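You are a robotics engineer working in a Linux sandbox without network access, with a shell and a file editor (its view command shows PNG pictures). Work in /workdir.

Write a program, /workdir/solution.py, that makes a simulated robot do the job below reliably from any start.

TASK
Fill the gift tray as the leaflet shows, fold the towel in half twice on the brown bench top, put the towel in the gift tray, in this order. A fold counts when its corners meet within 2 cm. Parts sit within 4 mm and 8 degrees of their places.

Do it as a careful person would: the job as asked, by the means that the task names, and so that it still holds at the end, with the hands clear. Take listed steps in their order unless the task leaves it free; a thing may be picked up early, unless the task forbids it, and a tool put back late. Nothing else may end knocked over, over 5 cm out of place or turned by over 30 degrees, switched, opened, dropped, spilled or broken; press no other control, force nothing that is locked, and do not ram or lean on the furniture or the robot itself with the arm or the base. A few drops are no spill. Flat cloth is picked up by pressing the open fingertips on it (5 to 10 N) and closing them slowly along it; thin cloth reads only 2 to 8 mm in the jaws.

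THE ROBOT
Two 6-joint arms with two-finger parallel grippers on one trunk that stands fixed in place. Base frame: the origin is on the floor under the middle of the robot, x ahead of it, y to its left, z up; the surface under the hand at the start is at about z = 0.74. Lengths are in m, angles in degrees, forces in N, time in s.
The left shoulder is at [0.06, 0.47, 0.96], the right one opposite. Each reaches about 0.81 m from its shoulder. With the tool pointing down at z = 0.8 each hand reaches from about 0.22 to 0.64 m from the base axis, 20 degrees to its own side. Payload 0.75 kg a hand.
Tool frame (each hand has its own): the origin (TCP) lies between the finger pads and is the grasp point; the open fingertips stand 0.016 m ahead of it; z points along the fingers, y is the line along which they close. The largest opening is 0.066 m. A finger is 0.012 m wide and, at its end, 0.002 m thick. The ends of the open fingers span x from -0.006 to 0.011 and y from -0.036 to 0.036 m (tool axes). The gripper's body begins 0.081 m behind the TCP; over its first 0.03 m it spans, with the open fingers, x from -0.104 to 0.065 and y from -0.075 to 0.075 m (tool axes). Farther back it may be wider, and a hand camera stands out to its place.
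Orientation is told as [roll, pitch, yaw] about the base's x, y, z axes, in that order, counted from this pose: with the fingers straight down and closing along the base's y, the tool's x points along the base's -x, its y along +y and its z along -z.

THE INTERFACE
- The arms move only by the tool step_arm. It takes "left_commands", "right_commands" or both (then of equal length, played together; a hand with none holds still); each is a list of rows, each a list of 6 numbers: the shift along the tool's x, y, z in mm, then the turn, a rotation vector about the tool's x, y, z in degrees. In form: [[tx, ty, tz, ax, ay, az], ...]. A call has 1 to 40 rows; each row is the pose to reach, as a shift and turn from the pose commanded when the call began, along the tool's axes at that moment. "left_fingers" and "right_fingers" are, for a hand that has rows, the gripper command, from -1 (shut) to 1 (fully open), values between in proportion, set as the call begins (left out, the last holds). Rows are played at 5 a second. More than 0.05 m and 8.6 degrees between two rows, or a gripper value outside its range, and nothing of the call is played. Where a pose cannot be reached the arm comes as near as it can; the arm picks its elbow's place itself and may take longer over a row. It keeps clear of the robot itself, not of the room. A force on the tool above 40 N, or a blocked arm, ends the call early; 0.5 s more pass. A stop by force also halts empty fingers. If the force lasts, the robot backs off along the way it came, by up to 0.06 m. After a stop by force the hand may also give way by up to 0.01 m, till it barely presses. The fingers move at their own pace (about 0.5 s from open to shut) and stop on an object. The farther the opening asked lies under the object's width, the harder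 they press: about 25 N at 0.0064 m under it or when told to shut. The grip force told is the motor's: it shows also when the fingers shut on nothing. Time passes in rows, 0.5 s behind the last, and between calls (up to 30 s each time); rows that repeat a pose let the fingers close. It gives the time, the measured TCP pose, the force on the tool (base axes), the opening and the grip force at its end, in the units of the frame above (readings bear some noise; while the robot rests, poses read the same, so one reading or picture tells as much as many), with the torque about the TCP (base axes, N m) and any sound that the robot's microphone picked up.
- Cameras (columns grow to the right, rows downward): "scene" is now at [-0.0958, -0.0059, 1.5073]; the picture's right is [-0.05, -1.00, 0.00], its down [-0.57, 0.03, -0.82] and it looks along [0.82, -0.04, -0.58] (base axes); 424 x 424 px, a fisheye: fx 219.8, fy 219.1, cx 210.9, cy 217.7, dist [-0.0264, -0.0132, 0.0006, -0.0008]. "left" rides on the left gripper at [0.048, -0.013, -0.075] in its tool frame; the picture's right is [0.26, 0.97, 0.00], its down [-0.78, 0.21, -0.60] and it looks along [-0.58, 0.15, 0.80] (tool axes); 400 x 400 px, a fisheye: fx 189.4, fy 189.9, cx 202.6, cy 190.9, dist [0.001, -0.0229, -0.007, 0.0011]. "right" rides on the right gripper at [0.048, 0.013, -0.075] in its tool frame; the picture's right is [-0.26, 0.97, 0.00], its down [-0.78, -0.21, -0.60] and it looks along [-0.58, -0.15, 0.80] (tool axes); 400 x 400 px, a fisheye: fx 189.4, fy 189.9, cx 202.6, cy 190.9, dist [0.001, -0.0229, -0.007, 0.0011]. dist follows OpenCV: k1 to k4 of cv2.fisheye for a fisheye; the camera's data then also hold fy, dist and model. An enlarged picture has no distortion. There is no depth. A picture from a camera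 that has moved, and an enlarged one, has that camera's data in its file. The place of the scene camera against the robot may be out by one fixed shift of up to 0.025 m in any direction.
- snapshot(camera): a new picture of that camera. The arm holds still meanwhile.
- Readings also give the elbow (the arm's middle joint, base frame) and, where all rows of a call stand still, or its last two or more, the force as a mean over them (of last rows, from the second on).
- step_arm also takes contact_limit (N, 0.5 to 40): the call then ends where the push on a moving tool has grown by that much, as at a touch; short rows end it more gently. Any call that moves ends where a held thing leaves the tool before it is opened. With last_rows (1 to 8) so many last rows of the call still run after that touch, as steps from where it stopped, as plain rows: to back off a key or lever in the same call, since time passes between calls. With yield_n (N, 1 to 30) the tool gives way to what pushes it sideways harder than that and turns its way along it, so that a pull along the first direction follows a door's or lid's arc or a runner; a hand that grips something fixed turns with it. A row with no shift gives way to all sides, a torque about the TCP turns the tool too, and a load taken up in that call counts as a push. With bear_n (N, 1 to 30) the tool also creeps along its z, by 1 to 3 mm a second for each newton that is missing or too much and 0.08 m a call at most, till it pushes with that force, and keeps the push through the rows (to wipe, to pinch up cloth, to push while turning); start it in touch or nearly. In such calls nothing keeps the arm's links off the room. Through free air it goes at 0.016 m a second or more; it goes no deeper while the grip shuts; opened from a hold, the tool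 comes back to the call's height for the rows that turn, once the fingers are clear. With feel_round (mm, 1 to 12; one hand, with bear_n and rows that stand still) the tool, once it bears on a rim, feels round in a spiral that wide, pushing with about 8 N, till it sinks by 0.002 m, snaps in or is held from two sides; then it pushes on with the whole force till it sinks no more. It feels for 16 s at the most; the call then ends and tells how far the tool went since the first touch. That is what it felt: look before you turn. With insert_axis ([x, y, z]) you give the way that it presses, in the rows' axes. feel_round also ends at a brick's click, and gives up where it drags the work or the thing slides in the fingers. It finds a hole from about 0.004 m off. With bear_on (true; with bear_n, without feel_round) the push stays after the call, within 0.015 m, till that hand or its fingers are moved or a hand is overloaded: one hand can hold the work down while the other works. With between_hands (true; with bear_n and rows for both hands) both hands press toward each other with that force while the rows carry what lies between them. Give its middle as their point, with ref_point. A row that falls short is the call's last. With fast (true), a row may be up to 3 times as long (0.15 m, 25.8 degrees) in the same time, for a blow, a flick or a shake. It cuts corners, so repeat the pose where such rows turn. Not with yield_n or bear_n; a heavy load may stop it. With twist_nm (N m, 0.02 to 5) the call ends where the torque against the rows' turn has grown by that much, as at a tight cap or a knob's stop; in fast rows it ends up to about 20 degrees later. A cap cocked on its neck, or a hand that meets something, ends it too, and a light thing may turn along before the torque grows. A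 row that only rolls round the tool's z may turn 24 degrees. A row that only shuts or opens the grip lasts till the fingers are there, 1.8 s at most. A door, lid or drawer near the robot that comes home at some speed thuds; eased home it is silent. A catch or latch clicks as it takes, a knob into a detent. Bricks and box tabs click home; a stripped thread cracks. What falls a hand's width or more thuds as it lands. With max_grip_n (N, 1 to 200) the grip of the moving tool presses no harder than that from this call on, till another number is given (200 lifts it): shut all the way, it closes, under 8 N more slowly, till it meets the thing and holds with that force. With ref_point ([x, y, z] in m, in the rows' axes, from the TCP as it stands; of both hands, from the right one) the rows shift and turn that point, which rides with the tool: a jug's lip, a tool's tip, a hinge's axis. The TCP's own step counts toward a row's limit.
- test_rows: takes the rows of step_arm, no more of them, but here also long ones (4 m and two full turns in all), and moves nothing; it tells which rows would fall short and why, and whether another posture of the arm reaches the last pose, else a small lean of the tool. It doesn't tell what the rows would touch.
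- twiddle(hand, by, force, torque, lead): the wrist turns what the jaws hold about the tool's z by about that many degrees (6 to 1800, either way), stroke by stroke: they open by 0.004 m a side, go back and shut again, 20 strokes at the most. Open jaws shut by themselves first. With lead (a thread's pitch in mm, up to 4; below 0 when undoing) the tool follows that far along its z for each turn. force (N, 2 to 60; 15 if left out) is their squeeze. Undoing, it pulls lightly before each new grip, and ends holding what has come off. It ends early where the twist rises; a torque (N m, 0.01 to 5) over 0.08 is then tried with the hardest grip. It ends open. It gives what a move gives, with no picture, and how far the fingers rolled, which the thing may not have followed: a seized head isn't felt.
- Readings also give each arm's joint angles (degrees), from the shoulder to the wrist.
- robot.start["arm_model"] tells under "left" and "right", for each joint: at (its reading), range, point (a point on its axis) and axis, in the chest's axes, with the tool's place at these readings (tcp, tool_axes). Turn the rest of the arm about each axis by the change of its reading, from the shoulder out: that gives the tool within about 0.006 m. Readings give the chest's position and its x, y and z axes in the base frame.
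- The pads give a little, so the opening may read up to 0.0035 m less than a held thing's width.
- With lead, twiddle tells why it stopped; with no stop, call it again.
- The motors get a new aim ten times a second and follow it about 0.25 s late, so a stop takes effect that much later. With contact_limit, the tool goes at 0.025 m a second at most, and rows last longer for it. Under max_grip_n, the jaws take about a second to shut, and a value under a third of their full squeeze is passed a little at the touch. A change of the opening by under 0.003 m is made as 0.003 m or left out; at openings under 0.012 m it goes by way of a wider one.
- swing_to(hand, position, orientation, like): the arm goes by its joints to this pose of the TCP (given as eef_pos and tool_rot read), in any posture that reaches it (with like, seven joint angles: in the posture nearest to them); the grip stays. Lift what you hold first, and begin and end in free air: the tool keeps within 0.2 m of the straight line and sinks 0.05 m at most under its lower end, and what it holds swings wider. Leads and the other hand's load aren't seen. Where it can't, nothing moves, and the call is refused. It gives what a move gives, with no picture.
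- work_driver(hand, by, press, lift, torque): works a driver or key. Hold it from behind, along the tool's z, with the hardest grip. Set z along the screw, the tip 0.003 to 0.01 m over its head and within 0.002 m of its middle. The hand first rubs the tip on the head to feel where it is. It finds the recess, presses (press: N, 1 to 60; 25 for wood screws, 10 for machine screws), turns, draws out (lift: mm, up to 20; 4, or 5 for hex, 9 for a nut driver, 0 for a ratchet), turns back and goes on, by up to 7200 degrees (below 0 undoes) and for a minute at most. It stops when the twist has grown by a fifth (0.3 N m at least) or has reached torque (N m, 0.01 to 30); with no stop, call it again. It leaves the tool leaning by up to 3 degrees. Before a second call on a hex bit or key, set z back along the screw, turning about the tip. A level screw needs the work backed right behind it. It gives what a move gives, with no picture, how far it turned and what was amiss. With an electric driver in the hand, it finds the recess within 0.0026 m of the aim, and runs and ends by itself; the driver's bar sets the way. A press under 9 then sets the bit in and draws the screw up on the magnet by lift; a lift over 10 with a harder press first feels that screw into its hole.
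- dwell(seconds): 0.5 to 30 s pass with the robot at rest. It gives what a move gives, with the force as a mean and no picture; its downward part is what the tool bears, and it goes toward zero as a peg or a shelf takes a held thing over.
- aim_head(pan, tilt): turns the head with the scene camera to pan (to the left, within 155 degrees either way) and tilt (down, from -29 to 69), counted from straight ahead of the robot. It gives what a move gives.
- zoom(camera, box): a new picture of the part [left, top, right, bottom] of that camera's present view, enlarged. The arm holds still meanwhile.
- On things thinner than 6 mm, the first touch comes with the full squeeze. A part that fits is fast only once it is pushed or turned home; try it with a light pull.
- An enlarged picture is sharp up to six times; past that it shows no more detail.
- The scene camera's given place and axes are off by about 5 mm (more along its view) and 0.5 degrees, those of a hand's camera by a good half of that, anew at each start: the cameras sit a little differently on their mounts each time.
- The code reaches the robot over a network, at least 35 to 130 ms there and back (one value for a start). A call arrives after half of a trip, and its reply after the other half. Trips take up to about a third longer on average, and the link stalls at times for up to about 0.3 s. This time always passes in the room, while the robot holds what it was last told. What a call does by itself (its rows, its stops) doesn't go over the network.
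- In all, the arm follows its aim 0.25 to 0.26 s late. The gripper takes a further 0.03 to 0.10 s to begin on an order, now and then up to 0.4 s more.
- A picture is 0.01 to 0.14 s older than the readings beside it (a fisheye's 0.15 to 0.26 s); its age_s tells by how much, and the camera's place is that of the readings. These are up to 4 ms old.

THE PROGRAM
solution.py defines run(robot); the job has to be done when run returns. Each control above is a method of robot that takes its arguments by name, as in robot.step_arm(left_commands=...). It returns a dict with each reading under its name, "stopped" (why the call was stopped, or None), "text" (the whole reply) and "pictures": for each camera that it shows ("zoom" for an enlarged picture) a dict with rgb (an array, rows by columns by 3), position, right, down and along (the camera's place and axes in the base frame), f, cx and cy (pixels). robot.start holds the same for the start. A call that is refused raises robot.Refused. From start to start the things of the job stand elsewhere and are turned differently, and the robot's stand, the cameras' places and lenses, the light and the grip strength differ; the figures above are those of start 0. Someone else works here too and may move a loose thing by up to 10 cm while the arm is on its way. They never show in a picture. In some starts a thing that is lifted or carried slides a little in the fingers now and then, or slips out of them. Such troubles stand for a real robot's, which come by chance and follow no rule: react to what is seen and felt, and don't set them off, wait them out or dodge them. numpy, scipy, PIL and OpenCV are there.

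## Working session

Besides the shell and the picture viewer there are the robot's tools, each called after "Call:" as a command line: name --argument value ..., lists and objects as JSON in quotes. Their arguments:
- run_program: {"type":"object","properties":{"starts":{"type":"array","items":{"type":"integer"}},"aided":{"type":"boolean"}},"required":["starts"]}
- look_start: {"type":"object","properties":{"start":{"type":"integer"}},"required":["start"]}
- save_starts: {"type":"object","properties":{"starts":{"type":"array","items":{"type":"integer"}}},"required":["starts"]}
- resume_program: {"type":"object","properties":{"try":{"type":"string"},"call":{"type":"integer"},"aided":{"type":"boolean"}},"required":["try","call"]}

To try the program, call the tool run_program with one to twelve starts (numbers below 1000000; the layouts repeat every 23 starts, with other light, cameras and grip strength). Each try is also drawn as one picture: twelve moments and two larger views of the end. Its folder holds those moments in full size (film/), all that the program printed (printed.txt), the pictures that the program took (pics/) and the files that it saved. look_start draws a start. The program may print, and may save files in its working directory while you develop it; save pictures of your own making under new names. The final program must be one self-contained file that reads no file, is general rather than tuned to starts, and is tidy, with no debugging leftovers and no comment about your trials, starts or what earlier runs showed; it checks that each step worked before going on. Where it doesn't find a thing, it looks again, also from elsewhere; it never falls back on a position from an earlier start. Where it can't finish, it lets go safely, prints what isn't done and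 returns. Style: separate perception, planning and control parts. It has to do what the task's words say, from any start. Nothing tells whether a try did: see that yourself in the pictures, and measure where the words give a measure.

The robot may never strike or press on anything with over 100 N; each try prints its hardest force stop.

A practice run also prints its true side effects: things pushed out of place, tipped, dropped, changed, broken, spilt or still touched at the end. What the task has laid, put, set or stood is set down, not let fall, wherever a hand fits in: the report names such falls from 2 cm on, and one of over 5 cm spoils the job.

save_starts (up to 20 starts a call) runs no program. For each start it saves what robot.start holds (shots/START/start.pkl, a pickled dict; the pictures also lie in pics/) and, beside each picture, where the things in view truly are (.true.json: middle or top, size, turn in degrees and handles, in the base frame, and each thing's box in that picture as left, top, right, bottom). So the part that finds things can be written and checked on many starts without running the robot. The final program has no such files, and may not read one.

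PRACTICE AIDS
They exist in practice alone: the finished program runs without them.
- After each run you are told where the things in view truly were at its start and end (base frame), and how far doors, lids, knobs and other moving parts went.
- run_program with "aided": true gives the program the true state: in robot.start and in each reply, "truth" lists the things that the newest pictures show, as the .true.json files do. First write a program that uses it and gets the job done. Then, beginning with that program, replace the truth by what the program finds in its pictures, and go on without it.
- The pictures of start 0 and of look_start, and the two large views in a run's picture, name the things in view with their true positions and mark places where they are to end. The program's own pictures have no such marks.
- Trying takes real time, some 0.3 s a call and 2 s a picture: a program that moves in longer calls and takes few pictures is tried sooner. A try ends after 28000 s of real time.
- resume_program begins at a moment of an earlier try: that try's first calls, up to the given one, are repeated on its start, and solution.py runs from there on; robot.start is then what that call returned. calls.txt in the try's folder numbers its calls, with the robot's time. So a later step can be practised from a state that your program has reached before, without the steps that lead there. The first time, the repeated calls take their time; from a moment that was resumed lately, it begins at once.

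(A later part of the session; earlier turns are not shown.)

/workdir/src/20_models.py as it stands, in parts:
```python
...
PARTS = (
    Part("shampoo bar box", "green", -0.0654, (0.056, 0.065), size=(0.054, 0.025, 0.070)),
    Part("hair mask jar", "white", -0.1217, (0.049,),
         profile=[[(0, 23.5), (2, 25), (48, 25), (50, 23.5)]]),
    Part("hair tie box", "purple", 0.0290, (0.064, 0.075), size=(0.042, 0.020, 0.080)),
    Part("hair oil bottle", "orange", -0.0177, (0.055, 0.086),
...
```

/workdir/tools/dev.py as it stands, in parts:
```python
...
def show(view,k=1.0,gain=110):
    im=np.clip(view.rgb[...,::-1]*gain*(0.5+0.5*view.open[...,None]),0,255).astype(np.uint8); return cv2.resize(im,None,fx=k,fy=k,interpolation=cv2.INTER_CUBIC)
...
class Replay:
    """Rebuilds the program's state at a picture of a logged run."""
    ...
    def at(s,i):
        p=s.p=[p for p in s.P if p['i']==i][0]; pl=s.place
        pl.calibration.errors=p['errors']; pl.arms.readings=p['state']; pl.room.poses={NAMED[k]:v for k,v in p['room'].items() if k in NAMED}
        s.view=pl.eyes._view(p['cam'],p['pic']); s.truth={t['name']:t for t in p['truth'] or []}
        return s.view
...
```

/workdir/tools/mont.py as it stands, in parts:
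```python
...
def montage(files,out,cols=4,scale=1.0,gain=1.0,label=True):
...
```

```bash
cd /workdir && cat src/50_planning.py
```

```text
# ======================================================================================
# Planning: free space, grasps and paths
# ======================================================================================

GRIP_POINT = np.array([0.003, 0.0, 0.004])
AMPLE = 0.085
ROW_STEP, ROW_TURN = 0.03, np.radians(7.0)
PARKED = {hand: frame([0.28, 0.62 * SIDE[hand], 1.06], TOOL_DOWN) for hand in HANDS}


class Room:
    """What stands on the bench, and how far an arm stays from it."""

    def __init__(self, calibration):
        self.calibration = calibration
        self.poses = {}

    def changed(self, poses):
        """This room with some things moved, or gone where their pose is None."""
        room = Room(self.calibration)
        room.poses = {thing: pose for thing, pose in {**self.poses, **poses}.items()
                      if pose is not None}
        return room

    def gap(self, points, without=()):
        """The least distance from the things, the bench, the robot's stand and the next table."""
        x, y, z = points.T
        return min(self.thing_gap(points, without), z.min() - BENCH_Z,
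                   np.maximum(x - 0.17, z - 0.80).min(), np.maximum(y + 0.72, z - 0.95).min())

    def thing_gap(self, points, without=()):
        """The least distance of the points from the things on the bench, AMPLE at the most."""
        gap = AMPLE
        for thing, pose in self.poses.items():
            if thing in without:
                continue
            low, high = apply(pose, thing.bounds).min(0), apply(pose, thing.bounds).max(0)
            near = points[np.all((points > low - AMPLE) & (points < high + AMPLE), axis=1)]
            if len(near):
                gap = min(gap, thing.distance(apply(inverse(pose), near)).min())
        return float(gap)

    def reach(self, hand, tool):
        """How far the joints stay from their limits at this tool pose, in radians."""
        return CHAINS[hand].margin(self.calibration.joints(hand, tool))

    def arm_gap(self, hand, joints, shape, without=()):
        """The gap of an arm whose tool carries the points `shape`."""
        elbow, wrist, _ = CHAINS[hand].links(joints)
        tool = self.calibration.tool(hand, joints)
        spine = np.vstack([between(elbow, wrist, 6), between(wrist, apply(tool, [0, 0, -0.12]), 3)])
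        return min(self.gap(apply(tool, shape), without), self.gap(spine, without) - WRIST_RADIUS)


def eased(count):
    """Shares of a way for `count` rows that start and end gently."""
    share = np.arange(1, count + 1) / count
    return share - 0.6 * np.sin(2 * np.pi * share) / (2 * np.pi)


def joint_line(hand, start, end, step=ROW_STEP):
    """Rows of joint angles that sweep from one posture to another."""
    poses = [CHAINS[hand].forward(start + share * (end - start)) for share in np.linspace(0, 1, 9)]
    moves = np.array([difference(b, a) for a, b in itertools.pairwise(poses)])
    count = 8 * 1.6 * max(np.linalg.norm(moves[:, :3], axis=1).max() / (1.4 * step),
                          np.linalg.norm(moves[:, 3:], axis=1).max() / ROW_TURN)
    return [start + share * (end - start) for share in eased(max(1, int(np.ceil(count))))]


def pose_line(start, end, step=ROW_STEP):
    """Tool poses along the straight line from one to another."""
    change = difference(end, start)
    count = 1.6 * max(np.linalg.norm(change[:3]) / (1.4 * step), np.linalg.norm(change[3:]) / ROW_TURN)
    return [nudged(start, share * change) for share in eased(max(1, int(np.ceil(count))))]


def plan_travel(room, hand, start, end, shape, without=()):
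    """Rows of joint angles from one posture to another that keep clear of things, or None."""
    chain = CHAINS[hand]

    def raised(joints, lift, pull):
        pose = chain.forward(joints)
        inward = unit((chain.shoulder - pose[:3, 3]) * [1.0, 1.0, 0.0])
        return chain.limited(chain.backward(shifted(pose, lift * UP + pull * inward)))

    def gap(joints):
        return room.arm_gap(hand, joints, shape, without)

    level = max(chain.forward(start)[2, 3], chain.forward(end)[2, 3])
    ends = gap(start), gap(end)
    best, best_lack = None, 0.008
    for lift, pull in ((None, 0.0), (0.0, 0.0), (0.04, 0.0), (0.08, 0.0), (0.08, 0.06),
                       (0.13, 0.03), (0.13, 0.12), (0.2, 0.1)):
        vias = [] if lift is None else [
            raised(joints, level + lift - chain.forward(joints)[2, 3], pull)
            for joints in (start, end)]
        rows = [row for a, b in itertools.pairwise([start, *vias, end])
                for row in joint_line(hand, a, b)]
        tips = np.array([chain.forward(row)[:3, 3] for row in rows])
        wanted = np.min([np.full(len(rows), 0.03)] + [
            least - 0.001 + 0.15 * np.linalg.norm(tips - chain.forward(joints)[:3, 3], axis=1)
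            for least, joints in zip(ends, (start, end))], axis=0)
        lack = max(need - gap(row) for need, row in zip(wanted, rows))
        if lack <= 0:
            return rows
        if lack < best_lack:
            best, best_lack = rows, lack
    return best


def plan_tray_views(room, hand, tray):
    """Tool poses, as different as may be, from which a hand's camera sees the tray."""
    middle = apply(tray, TRAY.middle)
    toward = bearing(middle - CHAINS[hand].shoulder)
    mount = room.calibration.mount(hand)
    sight = unit([-0.35, 0.08 * SIDE[hand], 0.93])
    wishes = ((0, 0, 0), (0, 5, 85), (0, 5, -85), (40, 30, -30), (-40, 30, 30), (0, 35, 0))
    if hand == "left":
        wishes = ((0, 30, 0), (0, 45, 60), (0, 45, -60), (-25, 20, 10))
    poses = []
    for swing, tilt, spin in np.radians(wishes):
        for distance, lean in itertools.product((0.27, 0.32, 0.38, 0.45, 0.53), (0.0, 0.2, 0.4)):
            axes = tool_axes(toward + swing, tilt + lean, spin)
            pose = frame(middle - axes @ (distance * sight + mount[:3, 3]), axes)
            joints = room.calibration.joints(hand, pose)
            if room.reach(hand, pose) > 0.1 and room.arm_gap(
                    hand, joints, gripper_points(FULL_OPENING)) > 0.039:
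                poses.append(pose)
                break
    return poses


@dataclass
class Transfer:
    """One way to carry a part. `grip` is the tool's pose in its frame as the jaws close."""
    part: Part
    hand: str
    grip: np.ndarray
    goal: np.ndarray
    cost: float
    final: bool = False


# The jaws' play on each side and the least gap from other things, when taking and when releasing.
TAKING, RELEASING = (0.010, 0.006), (0.0035, 0.003)
RELEASE_HEIGHT = 0.002


def squared(part, grip):
    """The grip once the closing jaws have turned a box to face them."""
    skew = 0.0 if part.round else wrap(bearing(grip[:3, 1]), np.pi / 2)
    return frame(axes=about_z(-skew)) @ grip


def grip_width(part, grip):
    between_jaws = part.cloud[part.cloud[:, 2] > grip[2, 3] - 0.018]
    return float(np.ptp(between_jaws @ grip[:3, 1]))


def open_for(part, grip, play):
    return round(min(FULL_OPENING, grip_width(part, grip) + 2 * play), 3)


def hover_height(part, pose, tool):
    """How far over a grasp the fingertips are well above the part."""
    return max(0.04, apply(pose, part.cloud)[:, 2].max() + 0.035 - tool[2, 3])


def grasp_cost(room, hand, part, pose, grip, purpose):
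    """The cost of lowering the hand to this grip on the part at `pose`; inf if it cannot."""
    play, least_gap = purpose
    tool = pose @ grip
    column = [shifted(tool, share * hover_height(part, pose, tool) * UP) for share in (0, 0.5, 1)]
    postures = [room.calibration.joints(hand, each) for each in column[::2]]
    reach = min(map(CHAINS[hand].margin, postures))
    if reach < np.radians(3.0):
        return np.inf
    shape = gripper_points(open_for(part, grip, play))
    if part.distance(apply(grip, shape)).min() < 0.002:
        return np.inf
    gap = AMPLE
    for each in column:
        gap = min(gap, room.gap(apply(each, shape), [part]))
        if gap < least_gap:
            return np.inf
    return (0.2 * (2 * least_gap / min(gap, 0.02)) ** 2 + 0.5 * ramp(reach, 0.35, 0.05)
            + 0.05 * postures[0][5] ** 2 + 0.1 * postures[0][3] ** 2)


def plan_transfer(room, hand, part, goals, tilts, skews=(0,)):
    """The cheapest way for a hand to take the part and stand it at one of the goals, or None."""
    pose = room.poses[part]
    yaws = np.radians(np.arange(0, 360, 15) if part.round else
                      np.add.outer([0, 90, 180, 270], skews).ravel())
    best = None
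    for tilt, height in itertools.product(np.radians(tilts), part.grips):
        cost = 1.5 * tilt ** 2 + 0.25 * (height > part.grips[0])
        if best is not None and cost + 0.1 > best.cost:
            continue
        grips = [frame(height * UP, tool_axes(yaw, tilt)) @ frame(-GRIP_POINT) for yaw in yaws]
        takes = [(grasp_cost(room, hand, part, pose, grip, TAKING)
                  + 12 * max(0.0, grip_width(part, grip) - 2 * part.half.min())
                  + 4 * np.linalg.norm(difference(squared(part, grip), grip)[3:]), grip)
                 for grip in grips if grip_width(part, grip) < FULL_OPENING - 0.01]
        takes = sorted((take for take in takes if take[0] < np.inf), key=lambda take: take[0])
        for take_cost, grip in takes[:1 if part.round else 4]:
            for goal, turn in itertools.product(goals, yaws if part.round else (0.0, np.pi)):
                goal = goal @ frame(axes=about_z(turn))
                total = cost + take_cost + grasp_cost(
                    room, hand, part, shifted(goal, RELEASE_HEIGHT * UP), squared(part, grip),
                    RELEASING)
                if total < (np.inf if best is None else best.cost):
                    best = Transfer(part, hand, grip, goal, total)
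    return best


def plan_insertion(room, part):
    """A transfer by the right hand straight into the part's pocket, or None."""
    seat = room.poses[TRAY] @ TRAY.seat(part)
    plan = plan_transfer(room, "right", part, [seat], (0, 10, -10, 20, -20, 30, 40))
    return plan and dataclasses.replace(plan, final=True)


def plan_relay(room, part, spots):
    """A transfer by either hand to a free spot from where the part is easy to insert, or None."""
    start = room.poses[part][:3, 3]
    post = np.array([0.03, 0.06, 0.09])[:, None] * UP
    crowding = np.array([AMPLE - room.thing_gap(spot + post, [part]) for spot in spots])
    spans = {hand: np.linalg.norm((spots - CHAINS[hand].shoulder)[:, :2], axis=1) for hand in HANDS}
    ways = np.linalg.norm(spots - start, axis=1)
    turns = np.radians([0] if part.round else [0, 30, 60, 90, 120, 150])
    plans = []
    for hand in HANDS:
        drawback = (12 * crowding + 0.5 * ways + 10.0 * (ways < 0.08)
                    + 8 * np.maximum(spans["right"] - 0.5, 0) + 4 * np.maximum(spans[hand] - 0.55, 0))
        for _ in range(min(4, len(spots))):
            spot = spots[np.argmin(drawback)]
            drawback[np.linalg.norm(spots - spot, axis=1) < 0.06] += 100.0
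            first = plan_transfer(room, hand, part, [frame(spot, about_z(turn)) for turn in turns],
                                  (0, 15, -15, 30, 40, 50, 60, 75, 90), (0, 12, -12, 24, -24))
            if first is None:
                continue
            second = plan_insertion(room.changed({part: first.goal}), part)
            if second:
                plans.append(dataclasses.replace(first, cost=first.cost + second.cost))
                break
    return min(plans, key=lambda plan: plan.cost, default=None)


def plan_next(room, waiting, spots):
    """The next transfer. Parts that will be hard to reach in their turn are moved closer first."""
    seats = {part: room.poses[TRAY] @ TRAY.seat(part) for part in waiting}
    later = {part: room.changed({other: seats[other] for other in waiting[:index]})
             for index, part in enumerate(waiting)}
    direct = {part: plan_insertion(later[part], part) for part in waiting}
    awkward = [part for part in waiting if direct[part] is None or direct[part].cost > 3.0]
    for part in awkward:
        relay = plan_relay(room, part, spots)
        if relay and (direct[part] is None or relay.cost < direct[part].cost - 0.5):
            return relay
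    for part in awkward:
        if direct[part] or part is not waiting[0] and plan_relay(later[part], part, spots):
            continue
        others = sorted((other for other in waiting if other is not part), key=lambda other:
                        np.linalg.norm((room.poses[other] - room.poses[part])[:3, 3]))
        for blockers in (*itertools.combinations(others[:4], 1), *itertools.combinations(others[:4], 2)):
            if plan_relay(room.changed(dict.fromkeys(blockers)), part, spots):
                for blocker in blockers:
                    if relay := plan_relay(room, blocker, spots):
                        return relay
    return direct[waiting[0]]
```

```bash
cd /workdir && cat src/60_control.py src/65_looking.py
```

```text
# ======================================================================================
# Control: soft arms with friction
# ======================================================================================

class Setback(Exception):
    """A step did not work out."""


def read_pose(readings, hand):
    turn = Rotation.from_euler("xyz", readings[f"{hand}_tool_rot"], degrees=True)
    return frame(readings[f"{hand}_eef_pos"], turn.as_matrix() @ TOOL_DOWN)


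class Arms:
    """Moves the arms. Their commands run ahead by what gravity and friction will take back."""

    SLACK = np.radians([0.14, 0.52, 0.43, 0.19, 0.22, 0.19])
    CALL_ROWS, LONGEST_STEP, WIDEST_TURN = 40, 0.047, np.radians(8.2)

    def __init__(self, robot, calibration):
        self.robot, self.calibration = robot, calibration
        self.readings = robot.start
        self.lead = {hand: np.zeros(6) for hand in HANDS}
        self.command = {}
        for hand in HANDS:
            self.anchor(hand)

    def joints(self, hand):
        return CHAINS[hand].backward(read_pose(self.readings, hand))

    def tool(self, hand):
        return self.calibration.tool(hand, self.joints(hand))

    def opening(self, hand):
        return self.readings[f"{hand}_width"]

    @staticmethod
    def sag(hand, joints):
        _, wrist, tool = CHAINS[hand].links(joints)
        lever = np.linalg.norm((0.6 * wrist + 0.4 * tool[:3, 3] - CHAINS[hand].shoulder)[:2])
        return np.radians([0.0, 0.1 + 1.7 * lever, 0.55, 0.0, 0.0, 0.0])

    def anchor(self, hand):
        """Infers the command from where the arm has come to rest in free air."""
        joints = self.joints(hand)
        self.command[hand] = joints - self.sag(hand, joints) + self.lead[hand]

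    def _aims(self, hand, path):
        aims, before = [], self.joints(hand)
        for joints in path:
            self.lead[hand] = np.clip(self.lead[hand] + 15 * (joints - before),
                                      -self.SLACK, self.SLACK)
            aims.append(joints - self.sag(hand, joints) + self.lead[hand])
            before = joints
        return aims

    def _in_short_steps(self, aims):
        """The aims of each hand, with more put between where a step is too long."""
        ways = {hand: np.array([self.command[hand], *aims[hand]]) for hand in aims}
        steps = np.array([[difference(b, a) for a, b in itertools.pairwise(
            map(CHAINS[hand].forward, way))] for hand, way in ways.items()])
        counts = np.ceil(np.maximum(np.linalg.norm(steps[..., :3], axis=2) / self.LONGEST_STEP,
                                    np.linalg.norm(steps[..., 3:], axis=2) / self.WIDEST_TURN)
                         .max(0) + 1e-9).astype(int)
        return {hand: [a + (b - a) * share / count
                       for (a, b), count in zip(itertools.pairwise(way), counts)
                       for share in range(1, count + 1)] for hand, way in ways.items()}

    def _play(self, aims, openings, **options):
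        aims = self._in_short_steps(aims)
        for hand, opening in openings.items():
            options[f"{hand}_fingers"] = float(np.clip(2 * opening / FULL_OPENING - 1, -1, 1))
        for at in range(0, len(next(iter(aims.values()))), self.CALL_ROWS):
            for hand, way in aims.items():
                origin = inverse(CHAINS[hand].forward(self.command[hand]))
                rows = [origin @ CHAINS[hand].forward(aim) for aim in way[at:at + self.CALL_ROWS]]
                options[f"{hand}_commands"] = [
                    np.r_[1000 * row[:3, 3], np.degrees(rotation_vector(row[:3, :3]))].tolist()
                    for row in rows]
                self.command[hand] = way[at + len(rows) - 1]
            try:
                self.readings = self.robot.step_arm(**options)
                trouble = self.readings["stopped"]
            except self.robot.Refused as refusal:
                trouble = str(refusal)
            if trouble:
                for hand in aims:
                    self.anchor(hand)
                raise Setback(f"the arm stopped: {trouble}")

    def follow(self, paths, openings=None, touching=False):
        """Takes each hand along its rows of joint angles, at the same time."""
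        length = 1 + max(map(len, paths.values()))
        self._play({hand: self._aims(hand, [*path, *path[-1:] * (length - len(path))])
                    for hand, path in paths.items()}, openings or {})
        if not touching:
            for hand in paths:
                self.anchor(hand)

    def trace(self, paths, openings=None, touching=False):
        """Takes each hand along its rows of tool poses, at the same time."""
        self.follow({hand: [self.calibration.joints(hand, pose) for pose in path]
                     for hand, path in paths.items()}, openings, touching)

    def line(self, hand, pose, step=ROW_STEP, touching=False):
        self.trace({hand: pose_line(self.tool(hand), pose, step)}, touching=touching)

    def miss(self, hand, pose):
        """How far the tool is from a pose, a turn counting by its effect 5 cm away."""
        return float(np.linalg.norm(difference(pose, self.tool(hand)) * np.repeat([1.0, 0.05], 3)))

    def settle(self, hand, pose, tolerance=0.0008):
        """Brings the tool to a pose nearby, with the joints' friction taken up for going down."""
        goal = self.calibration.joints(hand, pose)
        down = self.calibration.joints(hand, shifted(pose, -0.01 * UP)) - goal
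        way = np.sign(down) * (np.abs(down) > 0.2 * self.SLACK)
        for _ in range(3):
            if self.miss(hand, pose) < tolerance and np.all(way * self.lead[hand] >= 0):
                break
            before = goal - 0.7 * way * self.SLACK
            self.follow({hand: [*joint_line(hand, self.joints(hand), before, 0.01), before, goal]})

    def grip(self, openings, rows=3, **options):
        """Sets the openings of the hands while the arms stand still."""
        self._play({hand: [self.command[hand]] * rows for hand in openings}, openings, **options)


# ======================================================================================
# Control: using the cameras
# ======================================================================================

class Eyes:
    """Takes pictures and keeps the room up to date with what they show."""

    def __init__(self, robot, arms, room):
        self.robot, self.arms, self.room = robot, arms, room
        self.calibration = room.calibration
        self.lenses, self.balances = dict(robot.start["pictures"]), {}

    def _view(self, camera, picture):
        view = View(picture, self.calibration.camera(camera, reported_pose(picture)),
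                    self.balances.get(camera))
        pieces = []
        for hand in HANDS:
            joints, opening = self.arms.joints(hand), self.arms.opening(hand)
            tool = self.calibration.tool(hand, joints)
            if camera == hand:
                pieces += [apply(tool, piece) for piece in finger_pieces(opening)]
            elif camera == "scene":
                pieces += arm_pieces(hand, CHAINS[hand].backward(tool), opening)
        return view.without(pieces, 0.008 if camera == "scene" else 0.025)

    def glance(self, camera):
        """The camera's whole view, with the robot masked out."""
        picture = self.lenses[camera] = self.robot.snapshot(camera=camera)["pictures"][camera]
        view = self._view(camera, picture)
        self.balances.setdefault(camera, view.balance)
        return view

    def close_up(self, camera, points):
        """An enlarged view that holds these points."""
        pose = (self.calibration.camera(camera, reported_pose(self.lenses[camera]))
                if camera == "scene" else self.arms.tool(camera) @ self.calibration.mount(camera))
        wide = View(self.lenses[camera], pose)
        at = wide.project(points)
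        half = np.clip(np.ptp(at, axis=0).max() / 2 + 3, wide.size[0] / 12, wide.size[0] / 3.5)
        middle = np.clip((at.min(0) + at.max(0)) / 2, half, wide.size - half - 1)
        box = np.round(np.r_[middle - half, middle + half]).astype(int).tolist()
        return self._view(camera, self.robot.zoom(camera=camera, box=box)["pictures"]["zoom"])

    def past_parts(self, view, target=None, beyond=None):
        """The view without the parts, or without those that may hide the point `beyond`."""
        limit = np.inf if beyond is None else np.linalg.norm((beyond - view.eye)[:2])
        return view.without([piece for part in PARTS if part is not target and part in self.room.poses
                             and np.linalg.norm((self.room.poses[part][:3, 3] - view.eye)[:2]) < limit
                             for piece in placed(part, self.room.poses[part])], 0.004)

    def around(self, thing, margin):
        """Points that bound a thing and a margin round it."""
        corners = apply(self.room.poses[thing], thing.bounds)
        return np.vstack([corners + margin * way for way in circle(4)])

    def bench_spots(self, spacing):
        """Spots on the bench, outside the tray and in front of the leaflet."""
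        spots = np.array(list(itertools.product(np.arange(0.2, 0.86, spacing),
                                                np.arange(-0.68, 0.55, spacing), [BENCH_Z])))
        keep = np.any(np.abs(apply(inverse(self.room.poses[TRAY]), spots)[:, :2])
                      > TRAY.HALF + 0.005, axis=1)
        if LEAFLET in self.room.poses:
            keep &= LEAFLET.distance(apply(inverse(self.room.poses[LEAFLET]), spots)) > 0.008
        return spots[keep]

    def free_spots(self):
        """Spots where the scene camera sees bare bench all round."""
        view, spots = self.glance("scene"), self.bench_spots(0.02)
        ring = np.vstack([radius * circle(12) for radius in (0.02, 0.04, 0.055)])
        bare = sample(view.colour("brown") * view.open, view.project(spots[:, None] + ring))
        return spots[(bare.min(1) > 0.15) & (spots[:, 1] > -0.5)]

    def find_tray(self):
        """Looks for the tray with the scene camera. Returns the close view and its free fit."""
        for _ in range(3):
            guess = spot_tray(self.past_parts(self.glance("scene")))
            if guess is not None:
                self.room.poses[TRAY] = guess
                view = self.past_parts(self.close_up("scene", self.around(TRAY, 0.02)))
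                fit = sight_tray([view], guess, 0.015, 0.015)
                if fit is not None:
                    self.room.poses[TRAY] = fit_pose([view], TRAY, standing_at(levelled(fit.pose)),
                                                     [0.01, 0.01, 0.03]).pose
                    return view, fit
        raise Setback("the gift tray is not to be seen")

    def follow_tray(self, view):
        """The tray's pose as a view shows it near its known place, or None."""
        known = self.room.poses[TRAY]
        fit = fit_pose([self.past_parts(view)], TRAY, lambda v: nudged(known, v),
                       [0.006, 0.006, 0.002, 0.005, 0.005, 0.02], reaches=(8, 5, 3, 2.5, 2.5))
        note("tray", fit.matched, fit.expected, 1000 * fit.values)
        if fit.support < 0.62 or fit.matched < 50:
            return None
        self.room.poses[TRAY] = levelled(fit.pose)
        return fit.pose

    def find_parts(self, view, parts, spots):
        """Looks for parts that stand at any of the spots. Returns those that it does not find."""
        for part in parts:
            self.room.poses.pop(part, None)
        missing, seen = list(parts), view
        while missing:
            fits = {part: fit for part in missing if (fit := spot_standing(seen, part, spots))}
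            if not fits:
                break
            best = max(fit.support for fit in fits.values())
            for part, fit in fits.items():
                if fit.support >= min(best, 0.7):
                    note("found", part.name, fit.matched, fit.expected, fit.pose[:2, 3] * 1000)
                    self.room.poses[part] = fit.pose
                    missing.remove(part)
            seen = self.past_parts(view)
        return missing

    def follow_part(self, view, part):
        """The pose of a part that stands near its known place, or None."""
        known = self.room.poses[part]
        view = self.past_parts(view, part, known[:3, 3])
        fit = fit_pose([view], part, standing_at(known), [0.006, 0.006, 1e-6 if part.round else 0.1],
                       reaches=(12, 8, 5, 3, 2.5, 2.5))
        note("follow", part.name, fit.matched, fit.expected, 1000 * fit.values)
        if fit.support < 0.5 or fit.matched < 25:
            return None
        self.room.poses[part] = fit.pose
        return fit.pose

    def held_pose(self, views, hand, part, expected):
        """The pose of a held part in the tool's frame, or None."""
        tool = views[0].pose @ inverse(self.calibration.mount(hand))
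        spread = [0.003, 0.0015, 0.003, 0.02, 0.08, 1e-6 if part.round else 0.04]

        def place(v):
            return tool @ frame(v[:3], rotation(v[3:])) @ expected

        fit = fit_pose(views, part, place, spread, reaches=(8, 5, 3, 2.5, 2.5))
        if fit.support < 0.6:
            wide = np.multiply(spread, [2, 1, 3, 1, 2.5, 3])
            fit = max(fit, fit_pose(views, part, place, wide, search_pose(views[0], part, place, wide),
                                    (12, 8, 5, 3, 2.5, 2.5)), key=lambda each: each.matched)
        note("held", part.name, fit.matched, fit.expected, 1000 * fit.values)
        return inverse(tool) @ fit.pose if fit.support > 0.4 and fit.matched > 25 else None

    def is_seated(self, view, part):
        """Whether the view shows the part in its pocket; None if too little of it is in sight."""
        seat = self.room.poses[TRAY] @ TRAY.seat(part)
        fit = fit_pose([self.past_parts(view, part, seat[:3, 3])], UpperPart(part),
                       lambda v: nudged(seat, v), [0.002, 0.002, 0.003, 0.03, 0.03, 0.03])
        note("seated", part.name, fit.matched, fit.expected, 1000 * fit.values)
        if fit.expected < 25:
            return None
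        return fit.support > 0.45 and fit.values[2] < 0.007
```

```bash
cd /workdir && cat src/70_filling.py src/90_run.py src/99_dev.py; cat tools/dev.py tools/logs.py tools/mont.py
```

```text
# ======================================================================================
# The job: surveying the bench and filling the tray
# ======================================================================================

class Workplace:
    """The robot at its bench: finds its bearings and moves its arms about safely."""

    HEAD = {"pan": 0.0, "tilt": 50.0}

    def __init__(self, robot):
        self.robot = robot
        self.calibration = Calibration({
            hand: inverse(read_pose(robot.start, hand)) @ reported_pose(robot.start["pictures"][hand])
            for hand in HANDS})
        self.room = Room(self.calibration)
        self.arms = Arms(robot, self.calibration)
        self.eyes = Eyes(robot, self.arms, self.room)

    def route(self, hand, pose, opening=None, load=None):
        """Rows to a tool pose. `load` is a part and its pose in the tool's frame."""
        shape = gripper_points(round(max(opening or 0.0, self.arms.opening(hand)), 3))
        if load:
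            shape = np.vstack([shape, scattered(apply(load[1], load[0].cloud[::5]), 0.012)])
        rows = plan_travel(self.room, hand, self.arms.joints(hand),
                           self.calibration.joints(hand, pose), shape, load[:1] if load else ())
        if rows is None:
            raise Setback(f"there is no clear way for the {hand} hand")
        return rows

    def travel(self, hand, pose, opening=None, load=None):
        self.arms.follow({hand: self.route(hand, pose, opening, load)},
                         {} if opening is None else {hand: opening})

    def park(self, *hands):
        """Takes the hands out of the scene camera's way."""
        paths = {hand: self.route(hand, PARKED[hand]) for hand in hands
                 if self.arms.miss(hand, PARKED[hand]) > 0.03}
        if paths:
            self.arms.follow(paths)

    def survey(self):
        """Finds the tray, the leaflet and the parts, and calibrates the arms on the tray."""
        self.park(*HANDS)
        self.robot.aim_head(**self.HEAD)
        for _ in range(3):
            view, fit = self.eyes.find_tray()
            self.calibration.restart(self.room.poses[TRAY])
            self.calibration.add("scene", view, fit)
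            self.find_things(PARTS)
            counts = [self.show_tray_to(hand) for hand in ("right", "left")]
            self.eyes.find_tray()
            moved = difference(self.room.poses[TRAY], self.calibration.tray)
            note("survey", counts, moved * 1000)
            if counts[0] >= 3 and counts[1] >= 2 and np.linalg.norm(moved[[0, 1, 5]] * [1, 1, 0.2]) < 0.005:
                self.find_things(PARTS)
                return
        raise Setback("the cameras do not agree on where the gift tray is")

    def show_tray_to(self, hand):
        """Calibrates an arm by views of the tray. Returns how many of them were of use."""
        count = 0
        self.room.poses[TRAY] = self.calibration.tray
        for pose in plan_tray_views(self.room, hand, self.calibration.tray):
            self.travel(hand, pose, FULL_OPENING)
            view = self.eyes.past_parts(self.eyes.glance(hand))
            fit = sight_tray([view], self.calibration.tray, 0.012, 0.03 if count else 0.06)
            note("sight", hand, fit and (fit.matched, fit.expected, fit.values * 1000))
            if fit is not None:
                self.calibration.add(hand, view, fit)
                count += 1
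        self.park(hand)
        return count

    def find_things(self, parts):
        """Finds the leaflet and these parts with the scene camera. Returns the parts not found."""
        leaflet = spot_leaflet(self.eyes.glance("scene"))
        if leaflet is not None:
            self.room.poses[LEAFLET] = leaflet
        spots = self.eyes.bench_spots(0.004)
        for x, y in ((0.48, -0.06), (0.42, 0.25), (0.40, -0.42), (0.65, 0.0)):
            if parts:
                middle = np.array([x, y, BENCH_Z])
                view = self.eyes.close_up("scene", middle + box_corners([-0.24, -0.23, 0], [0.24, 0.23, 0.08]))
                parts = self.eyes.find_parts(view, parts,
                                             spots[np.abs(spots - middle).max(1) < 0.28])
        return parts


class Filling:
    """Puts the parts in their pockets, in the leaflet's order."""

    def __init__(self, place):
        self.place, self.room, self.arms, self.eyes = place, place.room, place.arms, place.eyes
        self.waiting = list(PARTS)
        self.held = None

    def run(self):
        setbacks = 0
        while self.waiting:
            try:
                plan = plan_next(self.room, self.waiting, self.eyes.free_spots())
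                if plan is None:
                    raise Setback(f"the {self.waiting[0].name} is out of reach")
                note("PLAN", plan.part.name, plan.hand, plan.final, plan.cost, np.degrees(np.arccos(-plan.grip[2, 2])))
                self.place.park(*(hand for hand in HANDS if hand != plan.hand))
                self.take(plan)
                if plan.final:
                    self.insert(plan)
                    self.waiting.remove(plan.part)
                else:
                    self.stand(plan)
            except Setback as setback:
                print(f"Setback: {setback}.")
                setbacks += 1
                raise

    def take(self, plan):
        part, hand = plan.part, plan.hand
        known = self.room.poses[part]
        rise = hover_height(part, known, known @ plan.grip) * UP
        self.place.travel(hand, shifted(known @ plan.grip, rise),
                          open_for(part, plan.grip, TAKING[0]))
        pose = self.eyes.follow_part(self.eyes.glance(hand), part)
        if pose is None:
            raise Setback(f"the {part.name} is not where it was")
        check(part, pose)
        tool = pose @ plan.grip
        self.arms.settle(hand, shifted(tool, rise), 0.002)
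        self.arms.line(hand, tool, 0.015)
        note("at grasp", 1000 * difference(tool, self.arms.tool(hand)))
        if self.arms.miss(hand, tool) > 0.002:
            self.arms.settle(hand, tool, 0.002)
        self.arms.grip({hand: 0.0}, 5)
        grip = squared(part, plan.grip)
        note("width", self.arms.opening(hand), grip_width(part, grip))
        if abs(self.arms.opening(hand) - grip_width(part, grip)) > 0.008:
            raise Setback(f"the jaws missed the {part.name}")
        self.held = inverse(grip)
        del self.room.poses[part]
        self.arms.line(hand, shifted(tool, rise), 0.015)

    def measure_held(self, view, plan):
        held = self.eyes.held_pose([view], plan.hand, plan.part, self.held)
        if held is None:
            raise Setback(f"the {plan.part.name} is not to be seen in the hand")
        self.held = held

    def stand(self, plan):
        part, hand = plan.part, plan.hand
        self.place.travel(hand, shifted(plan.goal, 0.03 * UP) @ inverse(self.held),
                          load=(part, self.held))
        self.measure_held(self.eyes.glance(hand), plan)
        self.arms.settle(hand, shifted(plan.goal, 0.012 * UP) @ inverse(self.held), 0.002)
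        self.arms.line(hand, shifted(plan.goal, -0.0005 * UP) @ inverse(self.held), 0.005, True)
        self.release(plan, plan.goal, TAKING[0] / 2)
        if self.eyes.follow_part(self.eyes.glance(hand), part) is None:
            raise Setback(f"the {part.name} does not stand where it was put")
        check(part, self.room.poses[part])

    def release(self, plan, pose, play):
        part, hand, tool = plan.part, plan.hand, self.arms.tool(plan.hand)
        self.arms.grip({hand: min(FULL_OPENING, self.arms.opening(hand) + 2 * play + 0.002)}, 4)
        self.held, self.room.poses[part] = None, pose
        self.arms.line(hand, shifted(tool, hover_height(part, pose, tool) * UP), 0.012)

    def insert(self, plan):
        part, hand = plan.part, plan.hand
        pocket = inverse(self.room.poses[TRAY]) @ plan.goal
        depth = TRAY.POCKET_TOP - TRAY.FLOOR

        def tool_at(tray, height):
            return shifted(tray @ pocket, height * UP) @ inverse(self.held)

        def look():
            view = self.eyes.glance(hand)
            self.measure_held(view, plan)
            part_pose = self.arms.tool(hand) @ self.held
            check(part, part_pose)
            tray = self.eyes.follow_tray(view.without(placed(part, part_pose), 0.02))
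            if tray is None:
                raise Setback("the gift tray is not where it was")
            return tray

        self.place.travel(hand, tool_at(self.room.poses[TRAY], 0.06), load=(part, self.held))
        tray = look()
        self.arms.settle(hand, tool_at(tray, 0.055), 0.003)
        self.arms.line(hand, tool_at(tray, depth + 0.007), 0.01)
        for _ in range(4):
            self.arms.settle(hand, tool_at(tray, depth + 0.006))
            tray = look()
            offset = difference(tray @ pocket, self.arms.tool(hand) @ self.held)
            note("offset", offset * 1000)
            check_seat(part)
            if np.linalg.norm(offset[:2]) < 0.001:
                break
        self.arms.line(hand, tool_at(tray, depth - 0.008), 0.004, True)
        short = difference(self.arms.tool(hand), tool_at(tray, depth - 0.008))
        note("short", short * 1000, self.arms.readings[hand + "_force"])
        if short[2] > 0.005:
            raise Setback(f"the {part.name} met the rim of its pocket")
        self.arms.line(hand, tool_at(tray, 0.001), 0.005, True)
        note("short", difference(self.arms.tool(hand), tool_at(tray, 0.001)) * 1000, self.arms.readings[hand + "_force"])
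        check_seat(part)
        self.release(plan, self.room.poses[TRAY] @ pocket, RELEASING[0])
        if self.eyes.is_seated(self.eyes.glance(hand), part) is False:
            raise Setback(f"the {part.name} does not sit in its pocket")
        check_seat(part)


def run(robot):
    place = Workplace(robot)
    place.survey()
    check_all(place)
    Filling(place).run()
    place.park(*HANDS)
    place.eyes.glance("scene")


# ---- development only ----
import pickle, traceback, time, zlib
np.set_printoptions(precision=1, suppress=True, linewidth=170)
DEV = {"log": [], "t": 0.0, "truth": {}}


def note(*a):
    print("[%d %.0fs]" % (len(DEV["log"]) - 1, DEV["t"]), *[round(float(x), 4) if isinstance(x, (float, np.floating)) else x for x in a])


def true_of(thing):
    t = DEV["truth"].get(getattr(thing, "name", "gift tray"))
    if t is None:
        return None
    return frame(np.array(t["centre"]) - thing.middle, about_z(np.radians(t["yaw"]))), t.get("tilt")


def check(thing, pose):
    t = true_of(thing)
    if t:
        note("   truth-est", getattr(thing, "name", "tray"), (apply(t[0], thing.middle) - apply(pose, thing.middle)) * 1000,
             "" if getattr(thing, "round", False) else round(np.degrees(wrap(yaw_of(t[0]) - yaw_of(pose), np.pi)), 1), "tilt", t[1])


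def check_seat(part):
    t, tr = true_of(part), true_of(TRAY)
    if t and tr:
        d = inverse(tr[0] @ TRAY.seat(part)) @ t[0]
        note("   true in seat", part.name, d[:3, 3] * 1000, "" if part.round else round(np.degrees(wrap(yaw_of(d), np.pi)), 1), "tilt", t[1])


def check_all(place):
    for k, v in place.calibration.errors.items():
        note("calib", k, np.r_[np.degrees(v[:6]), v[6:12] * 1000, np.degrees(v[12:])] if len(v) > 6 else v * 1000)
    for thing, pose in place.room.poses.items():
        if thing is not LEAFLET:
            check(thing, pose)


class Logged:
    def __init__(self, robot):
        self.robot, self.start, self.Refused = robot, robot.start, robot.Refused
        self.keep("start", {}, robot.start)

    def keep(self, name, kw, r):
        DEV["t"] = r.get("time_s", DEV["t"])
        for t in r.get("truth") or []:
            if "centre" in t:
                DEV["truth"][t["name"]] = t
        r = dict(r)
        r["pictures"] = {c: {**p, "rgb": cv2.imencode(".png", np.asarray(p["rgb"]))[1]} for c, p in r.get("pictures", {}).items()}
        if DEV.get("place"):
            r["errors"] = {k: v.copy() for k, v in DEV["place"].calibration.errors.items()}
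            r["room"] = {getattr(k, "name", "tray"): v.copy() for k, v in DEV["place"].room.poses.items()}
        DEV["log"].append((name, kw, r))

    def __getattr__(self, name):
        def call(**kw):
            r = getattr(self.robot, name)(**kw)
            self.keep(name, copy.deepcopy(kw), r)
            return r
        return call


_init = Workplace.__init__


def _logged_init(self, robot):
    _init(self, robot)
    DEV["place"] = self


Workplace.__init__ = _logged_init
_run = run


def run(robot):
    t0 = time.time()
    try:
        _run(Logged(robot))
    except Exception:
        print(traceback.format_exc()[-1500:])
    finally:
        note("real", time.time() - t0, "cpu", time.process_time())
        pickle.dump(DEV["log"], open("log.pkl", "wb"))
import glob,sys,pickle,time,json
sys.path.insert(0,'/workdir/tools')
exec(''.join(open(f).read() for f in sorted(glob.glob('/workdir/src/*.py'))))
from logs import pics
from mont import montage
np.set_printoptions(precision=2,suppress=True,linewidth=170)
NAMED={p.name:p for p in (*PARTS,LEAFLET)}; NAMED['tray']=TRAY
def true_pose(truth,name):
    for t in truth:
        if t['name']==name and 'centre' in t: return frame(t['centre'][:2]+[t['foot_top_z'][0]],about_z(np.radians(t['yaw'])))
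def show(view,k=1.0,gain=110):
    im=np.clip(view.rgb[...,::-1]*gain*(0.5+0.5*view.open[...,None]),0,255).astype(np.uint8); return cv2.resize(im,None,fx=k,fy=k,interpolation=cv2.INTER_CUBIC)
def dot(im,u,k,col,r=14):
    if np.all(np.abs(u)<3000): cv2.circle(im,tuple((((np.asarray(u)+.5)*k-.5)*16).astype(int)),r,col,-1,cv2.LINE_AA,4)
def draw(view,items,k=1.0,im=None):
    if im is None: im=show(view,k)
    for model,pose in items:
        e=model.edges(apply(inverse(pose),view.eye)); sc=min(2,np.sqrt(view.focal[0]/190))
        for u in view.project(apply(pose,e.points)): dot(im,u,k,(255,0,255))
        P,px,n,_=match_edges(view,model,pose,2.5*sc); u=view.project(apply(pose,P)) if len(P) else []
        for a,b,c in zip(u,px,n):
            dot(im,a,k,(0,255,0) if abs((a-b)@c)<.9*sc else (255,255,0))
    return im
class Replay:
    """Rebuilds the program's state at a picture of a logged run."""
    def __init__(s,run):
        s.P=pics(run); s.start={**s.P[0]['state'],'pictures':{p['cam']:p['pic'] for p in s.P[:3]}}; s.Refused=Exception; s.place=Workplace(s)
        s.bal={}
        for p in s.P[3:]:
            if p['name']=='snapshot' and p['cam'] not in s.bal: s.at(p['i']); s.bal[p['cam']]=s.place.eyes.balances[p['cam']]=s.view.balance
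    def at(s,i):
        p=s.p=[p for p in s.P if p['i']==i][0]; pl=s.place
        pl.calibration.errors=p['errors']; pl.arms.readings=p['state']; pl.room.poses={NAMED[k]:v for k,v in p['room'].items() if k in NAMED}
        s.view=pl.eyes._view(p['cam'],p['pic']); s.truth={t['name']:t for t in p['truth'] or []}
        return s.view
    def true(s,part):
        t=s.truth[getattr(part,'name','gift tray')]; return frame(np.array(t['centre'])-part.middle,about_z(np.radians(t['yaw'])))
import pickle,sys,glob,numpy as np
sys.path.insert(0,'/workdir/tools')
from mont import montage
import cv2
def unpack(p): return p if p['rgb'].ndim==3 else {**p,'rgb':cv2.imdecode(p['rgb'],1)}
def pics(run):
    out=[]; last=None
    for i,(n,k,r) in enumerate(pickle.load(open(f'/workdir/runs/{run}/log.pkl','rb'))):
        if 'left_eef_pos' in r: last=r
        for c,p in r.get('pictures',{}).items(): out.append(dict(i=i,name=n,cam=k.get('camera',c),pic=unpack(p),errors=r.get('errors'),room=r.get('room'),state=last,truth=r.get('truth')))
    return out
import sys,cv2,numpy as np
def montage(files,out,cols=4,scale=1.0,gain=1.0,label=True):
    ims=[]
    for x in files:
        i=cv2.imread(x) if isinstance(x,str) else x
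        i=cv2.resize(np.clip(i*float(gain),0,255).astype('uint8'),None,fx=scale,fy=scale,interpolation=cv2.INTER_CUBIC if scale>1 else cv2.INTER_AREA)
        if label and isinstance(x,str): cv2.putText(i,x.split('/')[-1][:-4],(3,14),0,0.45,(0,255,255),1)
        ims.append(i)
    H=max(i.shape[0] for i in ims);W=max(i.shape[1] for i in ims)
    ims=[np.pad(i,((0,H-i.shape[0]),(0,W-i.shape[1]),(0,0))) for i in ims]
    cols=min(cols,len(ims))
    while len(ims)%cols: ims.append(np.zeros_like(ims[0]))
    cv2.imwrite(out,np.vstack([np.hstack(ims[k:k+cols]) for k in range(0,len(ims),cols)]))
if __name__=='__main__':
    montage(sys.argv[4:],'/workdir/view/a.png',int(sys.argv[1]),float(sys.argv[2]),float(sys.argv[3]))
```

```bash
cd /workdir && ls runs exp && cat runs/008_start2/printed.txt | cut -c1-200 | tail -80; echo ------; cat runs/008_start3/printed.txt | cut -c1-200 | tail -50
```

```text
exp:
e1.py
e2.py
lib.py

runs:
002_start1
004_start0
005_start0
006_start0
007_start1
007_start2
007_start3
007_start4
008_start2
008_start3
[29 79s] survey [5, 4] [-0.4  0.   0.   0.   0.   0.6]
[31 79s] found shampoo bar box 147 149 [329.2 -82.8]
[31 79s] found hair mask jar 112 127 [400.  -55.3]
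[31 79s] found hair tie box 139 142 [509.7  21.6]
[31 79s] found hair oil bottle 135 135 [508.1 -49.7]
[31 79s] found hair mist bottle 111 134 [579.5 -36.1]
[31 79s] found conditioner bottle 157 162 [282.2  21.1]
[31 79s] calib left [-0.1  0.1  0.1 -0.  -0.2  2.1 -0.6 -0.2  0.9  0.4  0.5 -1.8 -0.2 -0.2 -0. ]
[31 79s] calib right [ 1.1  0.   0.3 -4.4 -0.1 -0.8 -0.2  1.3  0.9  2.   1.1 -3.4  0.1 -0.2 -0. ]
[31 79s] calib scene [ 7.1  9.   4.6 -0.3 -2.5 -0.1]
[31 79s] calib tray [14.4  5.3 -2.6]
[31 79s]    truth-est tray [0.3 3.  0. ] 0.6 tilt 0
[31 79s]    truth-est shampoo bar box [0.8 2.8 0. ] 2.5 tilt 0
[31 79s]    truth-est hair mask jar [-0.   2.3  0. ]  tilt 0
[31 79s]    truth-est hair tie box [-0.7  2.4  0. ] -1.1 tilt 0
[31 79s]    truth-est hair oil bottle [-0.1  2.7 -0.5]  tilt 0
[31 79s]    truth-est hair mist bottle [-0.5  3.1  0. ]  tilt 0
[31 79s]    truth-est conditioner bottle [0.8 1.9 0. ]  tilt 0
[32 79s] PLAN shampoo bar box right True 0.1951 0.0
[34 90s] follow shampoo bar box 99 149 [ 1.5  0.8 30.4]
[34 90s]    truth-est shampoo bar box [-0.7  2.   0. ] 0.7 tilt 0
[35 92s] at grasp [-2.4  0.7  0.6  1.8  2.   9.6]
[39 98s] width 0.0241 0.025
[42 104s] held shampoo bar box 68 84 [-0.1 -0.5  3.1  5.9 -2.   1. ]
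[42 104s]    truth-est shampoo bar box [-0.3  1.8  2.4] -0.0 tilt 0
[42 104s] tray 240 309 [-0.5 -0.3 -1.   0.9 -0.7  5. ]
[48 112s] held shampoo bar box 71 83 [-0.1 -0.4  0.2  0.7 -2.9 10.7]
[48 112s]    truth-est shampoo bar box [-0.4  1.4  2.1] 0.8 tilt 1
[48 112s] tray 222 264 [-0.2 -0.  -0.4  1.1 -1.8 -1.9]
[48 112s] offset [ -1.1  -1.5 -29.3  -6.3  -1.6   6.9]
[48 112s]    true in seat shampoo bar box [-1.1  0.9 31. ] 0.0 tilt 1
[51 115s] held shampoo bar box 79 85 [-0.  -0.2 -0.  -1.5  3.7  9.5]
[51 115s]    truth-est shampoo bar box [-0.3  2.   2.3] 1.2 tilt 1
[51 115s] tray 215 247 [-0.3  0.1 -0.5  0.8 -2.1  1.4]
[51 115s] offset [ -0.2   0.8 -30.2   7.5   0.2  14.3]
[51 115s]    true in seat shampoo bar box [-2.1  2.  32. ] 0.0 tilt 1
[52 116s] short [ 0.7  0.2  2.7  3.9 -2.3 -1.9] [2.1, 1.1, 5.0]
[53 118s] short [ 0.7  0.7  3.4  5.5 -5.6 -3. ] [2.9, 0.3, 4.5]
[53 118s]    true in seat shampoo bar box [ 0.  -0.6  6. ] 2.0 tilt 0
[56 122s] seated shampoo bar box 59 72 [ 0.1 -0.3 -2.9 -4.6 -0.4 10.4]
[56 122s]    true in seat shampoo bar box [ 0.  -0.6  0. ] 2.0 tilt 0
[57 122s] PLAN hair mask jar right True 0.4131 10.0
[59 128s] follow hair mask jar 127 127 [1.1 0.3 0. ]
[59 128s]    truth-est hair mask jar [-1.2  2.   0. ]  tilt 0
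[62 132s] at grasp [  0.3   1.1   2.2   1.3 -12.3   9.4]
[65 137s] width 0.0486 0.05
[68 144s] held hair mask jar 66 92 [-0.4  0.1 -0.2  4.   3.4 -0. ]
[68 144s]    truth-est hair mask jar [0.9 3.8 0.6]  tilt 1
[68 144s] tray 67 105 [-0.  -0.4 -0.5  0.5  0.3 -4. ]
[74 151s] held hair mask jar 42 93 [ -0.2  -0.3   0.    1.5 -12.4  -0. ]
[74 151s]    truth-est hair mask jar [0.3 3.6 0.5]  tilt 1
[74 151s] tray 57 84 [ 0.1  0.3 -0.5 -0.   0.4 -1.6]
[74 151s] offset [ -2.   -1.1 -32.1  -6.7  15.   -4.9]
[74 151s]    true in seat hair mask jar [ 2.  -1.3 32. ]  tilt 1
[78 156s] held hair mask jar 43 92 [-2.1 -1.5  0.3  9.4 -0.4 -0. ]
[78 156s]    truth-est hair mask jar [-2.7  3.8  0.7]  tilt 0
[78 156s] tray 59 91 [-0.6  0.1 -0.7  0.1  0.4 -0.7]
[78 156s] offset [ -3.3   0.6 -30.    8.2   4.8   7.2]
[78 156s]    true in seat hair mask jar [ 1.   0.7 30. ]  tilt 0
[82 160s] held hair mask jar 55 99 [   6.4    1.1   -0.    -1.1 -378.3   -0. ]
[82 160s]    truth-est hair mask jar [-5.9  0.8 -0.3]  tilt 0
[82 160s] tray 53 115 [-0.5 -0.2 -0.4 -0.1  0.2  0.9]
Setback: the gift tray is not where it was.
Traceback (most recent call last):
  File "solution.py", line 1775, in run
    _run(Logged(robot))
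    ~~~~^^^^^^^^^^^^^^^
  File "solution.py", line 1691, in run
    Filling(place).run()
    ~~~~~~~~~~~~~~~~~~^^
  File "solution.py", line 1585, in run
    self.insert(plan)
    ~~~~~~~~~~~^^^^^^
  File "solution.py", line 1667, in insert
    tray = look()
  File "solution.py", line 1658, in look
    raise Setback("the gift tray is not where it was")
<run_path>.Setback: the gift tray is not where it was

[82 160s] real 292.1511 cpu 7.9199
------
[10 19s] sight right (420, 521, array([-17.7,   5. ,  -1. , -17.8, -22.8, -21.7]))
[13 28s] sight right None
[15 35s] sight right (434, 505, array([-4.6, -2.3, -1.3, -2.2, -2.9, -6.9]))
[17 39s] sight right (448, 523, array([-1.4,  0.9, -0.4, -3.5, -2.9, -4.1]))
[19 41s] sight right (437, 533, array([ 2.2,  0.1,  1.8,  0.1,  7.5, -2.2]))
[23 56s] sight left (331, 382, array([ -2.4,  -4.1,   0.5,  -6.2, -22.6, -14.8]))
[25 60s] sight left (464, 520, array([-1. ,  0.6, -1.2, -3.7, -4.4,  4.7]))
[27 66s] sight left (493, 606, array([-1.5, -1.4,  2.7,  7.4, -6.6,  0. ]))
[29 70s] sight left (509, 592, array([-0.6, -1.2,  1.7,  4.3,  0.7,  4.7]))
[32 79s] survey [4, 4] [-0.2  0.3  0.   0.   0.  -0.7]
[34 79s] found shampoo bar box 148 149 [458.8  31.7]
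[34 79s] found hair mask jar 123 124 [324.3 -59.3]
[34 79s] found hair tie box 137 142 [414.3 -56.1]
[34 79s] found hair oil bottle 103 135 [489.6 -67.2]
[34 79s] found hair mist bottle 124 134 [595.8 -48.1]
[34 79s] found conditioner bottle 173 174 [603.3  26.2]
[34 79s] calib left [-0.4 -0.  -0.   1.2  1.   0.   2.2  0.3 -0.8  1.3 -1.  -0.4 -0.1 -0.   0. ]
[34 79s] calib right [-0.3 -0.3 -0.   1.3  1.3 -1.9  2.5 -1.  -0.4 -1.5  0.8 -0.1 -0.2 -0.1 -0. ]
[34 79s] calib scene [-18.5   4.4  13.4  -5.    1.7   0.2]
[34 79s] calib tray [-8.  -6.3  0.4]
[34 79s]    truth-est tray [-0.  -0.4  0. ] 0.3 tilt 0
[34 79s]    truth-est shampoo bar box [ 0.2 -1.7  0. ] -1.2 tilt 0
[34 79s]    truth-est hair mask jar [ 0.7 -0.7  0. ]  tilt 0
[34 79s]    truth-est hair tie box [ 0.7 -0.9  0. ] -5.1 tilt 0
[34 79s]    truth-est hair oil bottle [ 0.4 -0.8 -0.5]  tilt 0
[34 79s]    truth-est hair mist bottle [ 0.2 -1.9  0. ]  tilt 0
[34 79s]    truth-est conditioner bottle [ 0.7 -2.2  0. ]  tilt 0
[35 79s] PLAN conditioner bottle left False 1.5602 40.0
[38 92s] follow conditioner bottle 134 174 [-0.7 -1.5 -0. ]
[38 92s]    truth-est conditioner bottle [ 1.4 -0.7  0. ]  tilt 0
[42 99s] at grasp [ 0.2 -0.1  0.6 -0.5 -3.3 -2.7]
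[43 101s] width 0.0384 0.04
[46 110s] held conditioner bottle 111 137 [-1.9 -1.1 -1.9 -6.7 16.   0. ]
[52 120s] follow conditioner bottle 20 174 [-17.1   0.3  -0. ]
Setback: the conditioner bottle does not stand where it was put.
Traceback (most recent call last):
  File "solution.py", line 1775, in run
    _run(Logged(robot))
    ~~~~^^^^^^^^^^^^^^^
  File "solution.py", line 1691, in run
    Filling(place).run()
    ~~~~~~~~~~~~~~~~~~^^
  File "solution.py", line 1588, in run
    self.stand(plan)
    ~~~~~~~~~~^^^^^^
  File "solution.py", line 1634, in stand
    raise Setback(f"the {part.name} does not stand where it was put")
<run_path>.Setback: the conditioner bottle does not stand where it was put

[52 120s] real 204.6283 cpu 6.3556
```

View /workdir/start0/pics/000_scene.png

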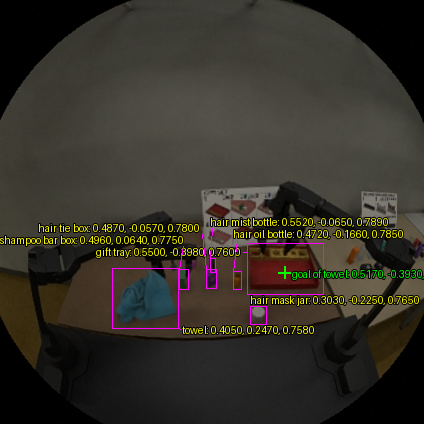

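```bash
cd /workdir && cat > /tmp/v.py <<'EOF'
exec(open('/workdir/tools/dev.py').read())
R=Replay('008_start2')
ims=[]
for i,part in ((42,PARTS[0]),(51,PARTS[0]),(68,PARTS[1]),(74,PARTS[1]),(78,PARTS[1]),(82,PARTS[1])):
    v=R.at(i)
    ims.append(show(v,1.3,100))
montage(ims,'/workdir/view/a.png',3)
EOF
python3 /tmp/v.py
```

```text
(no output)
```

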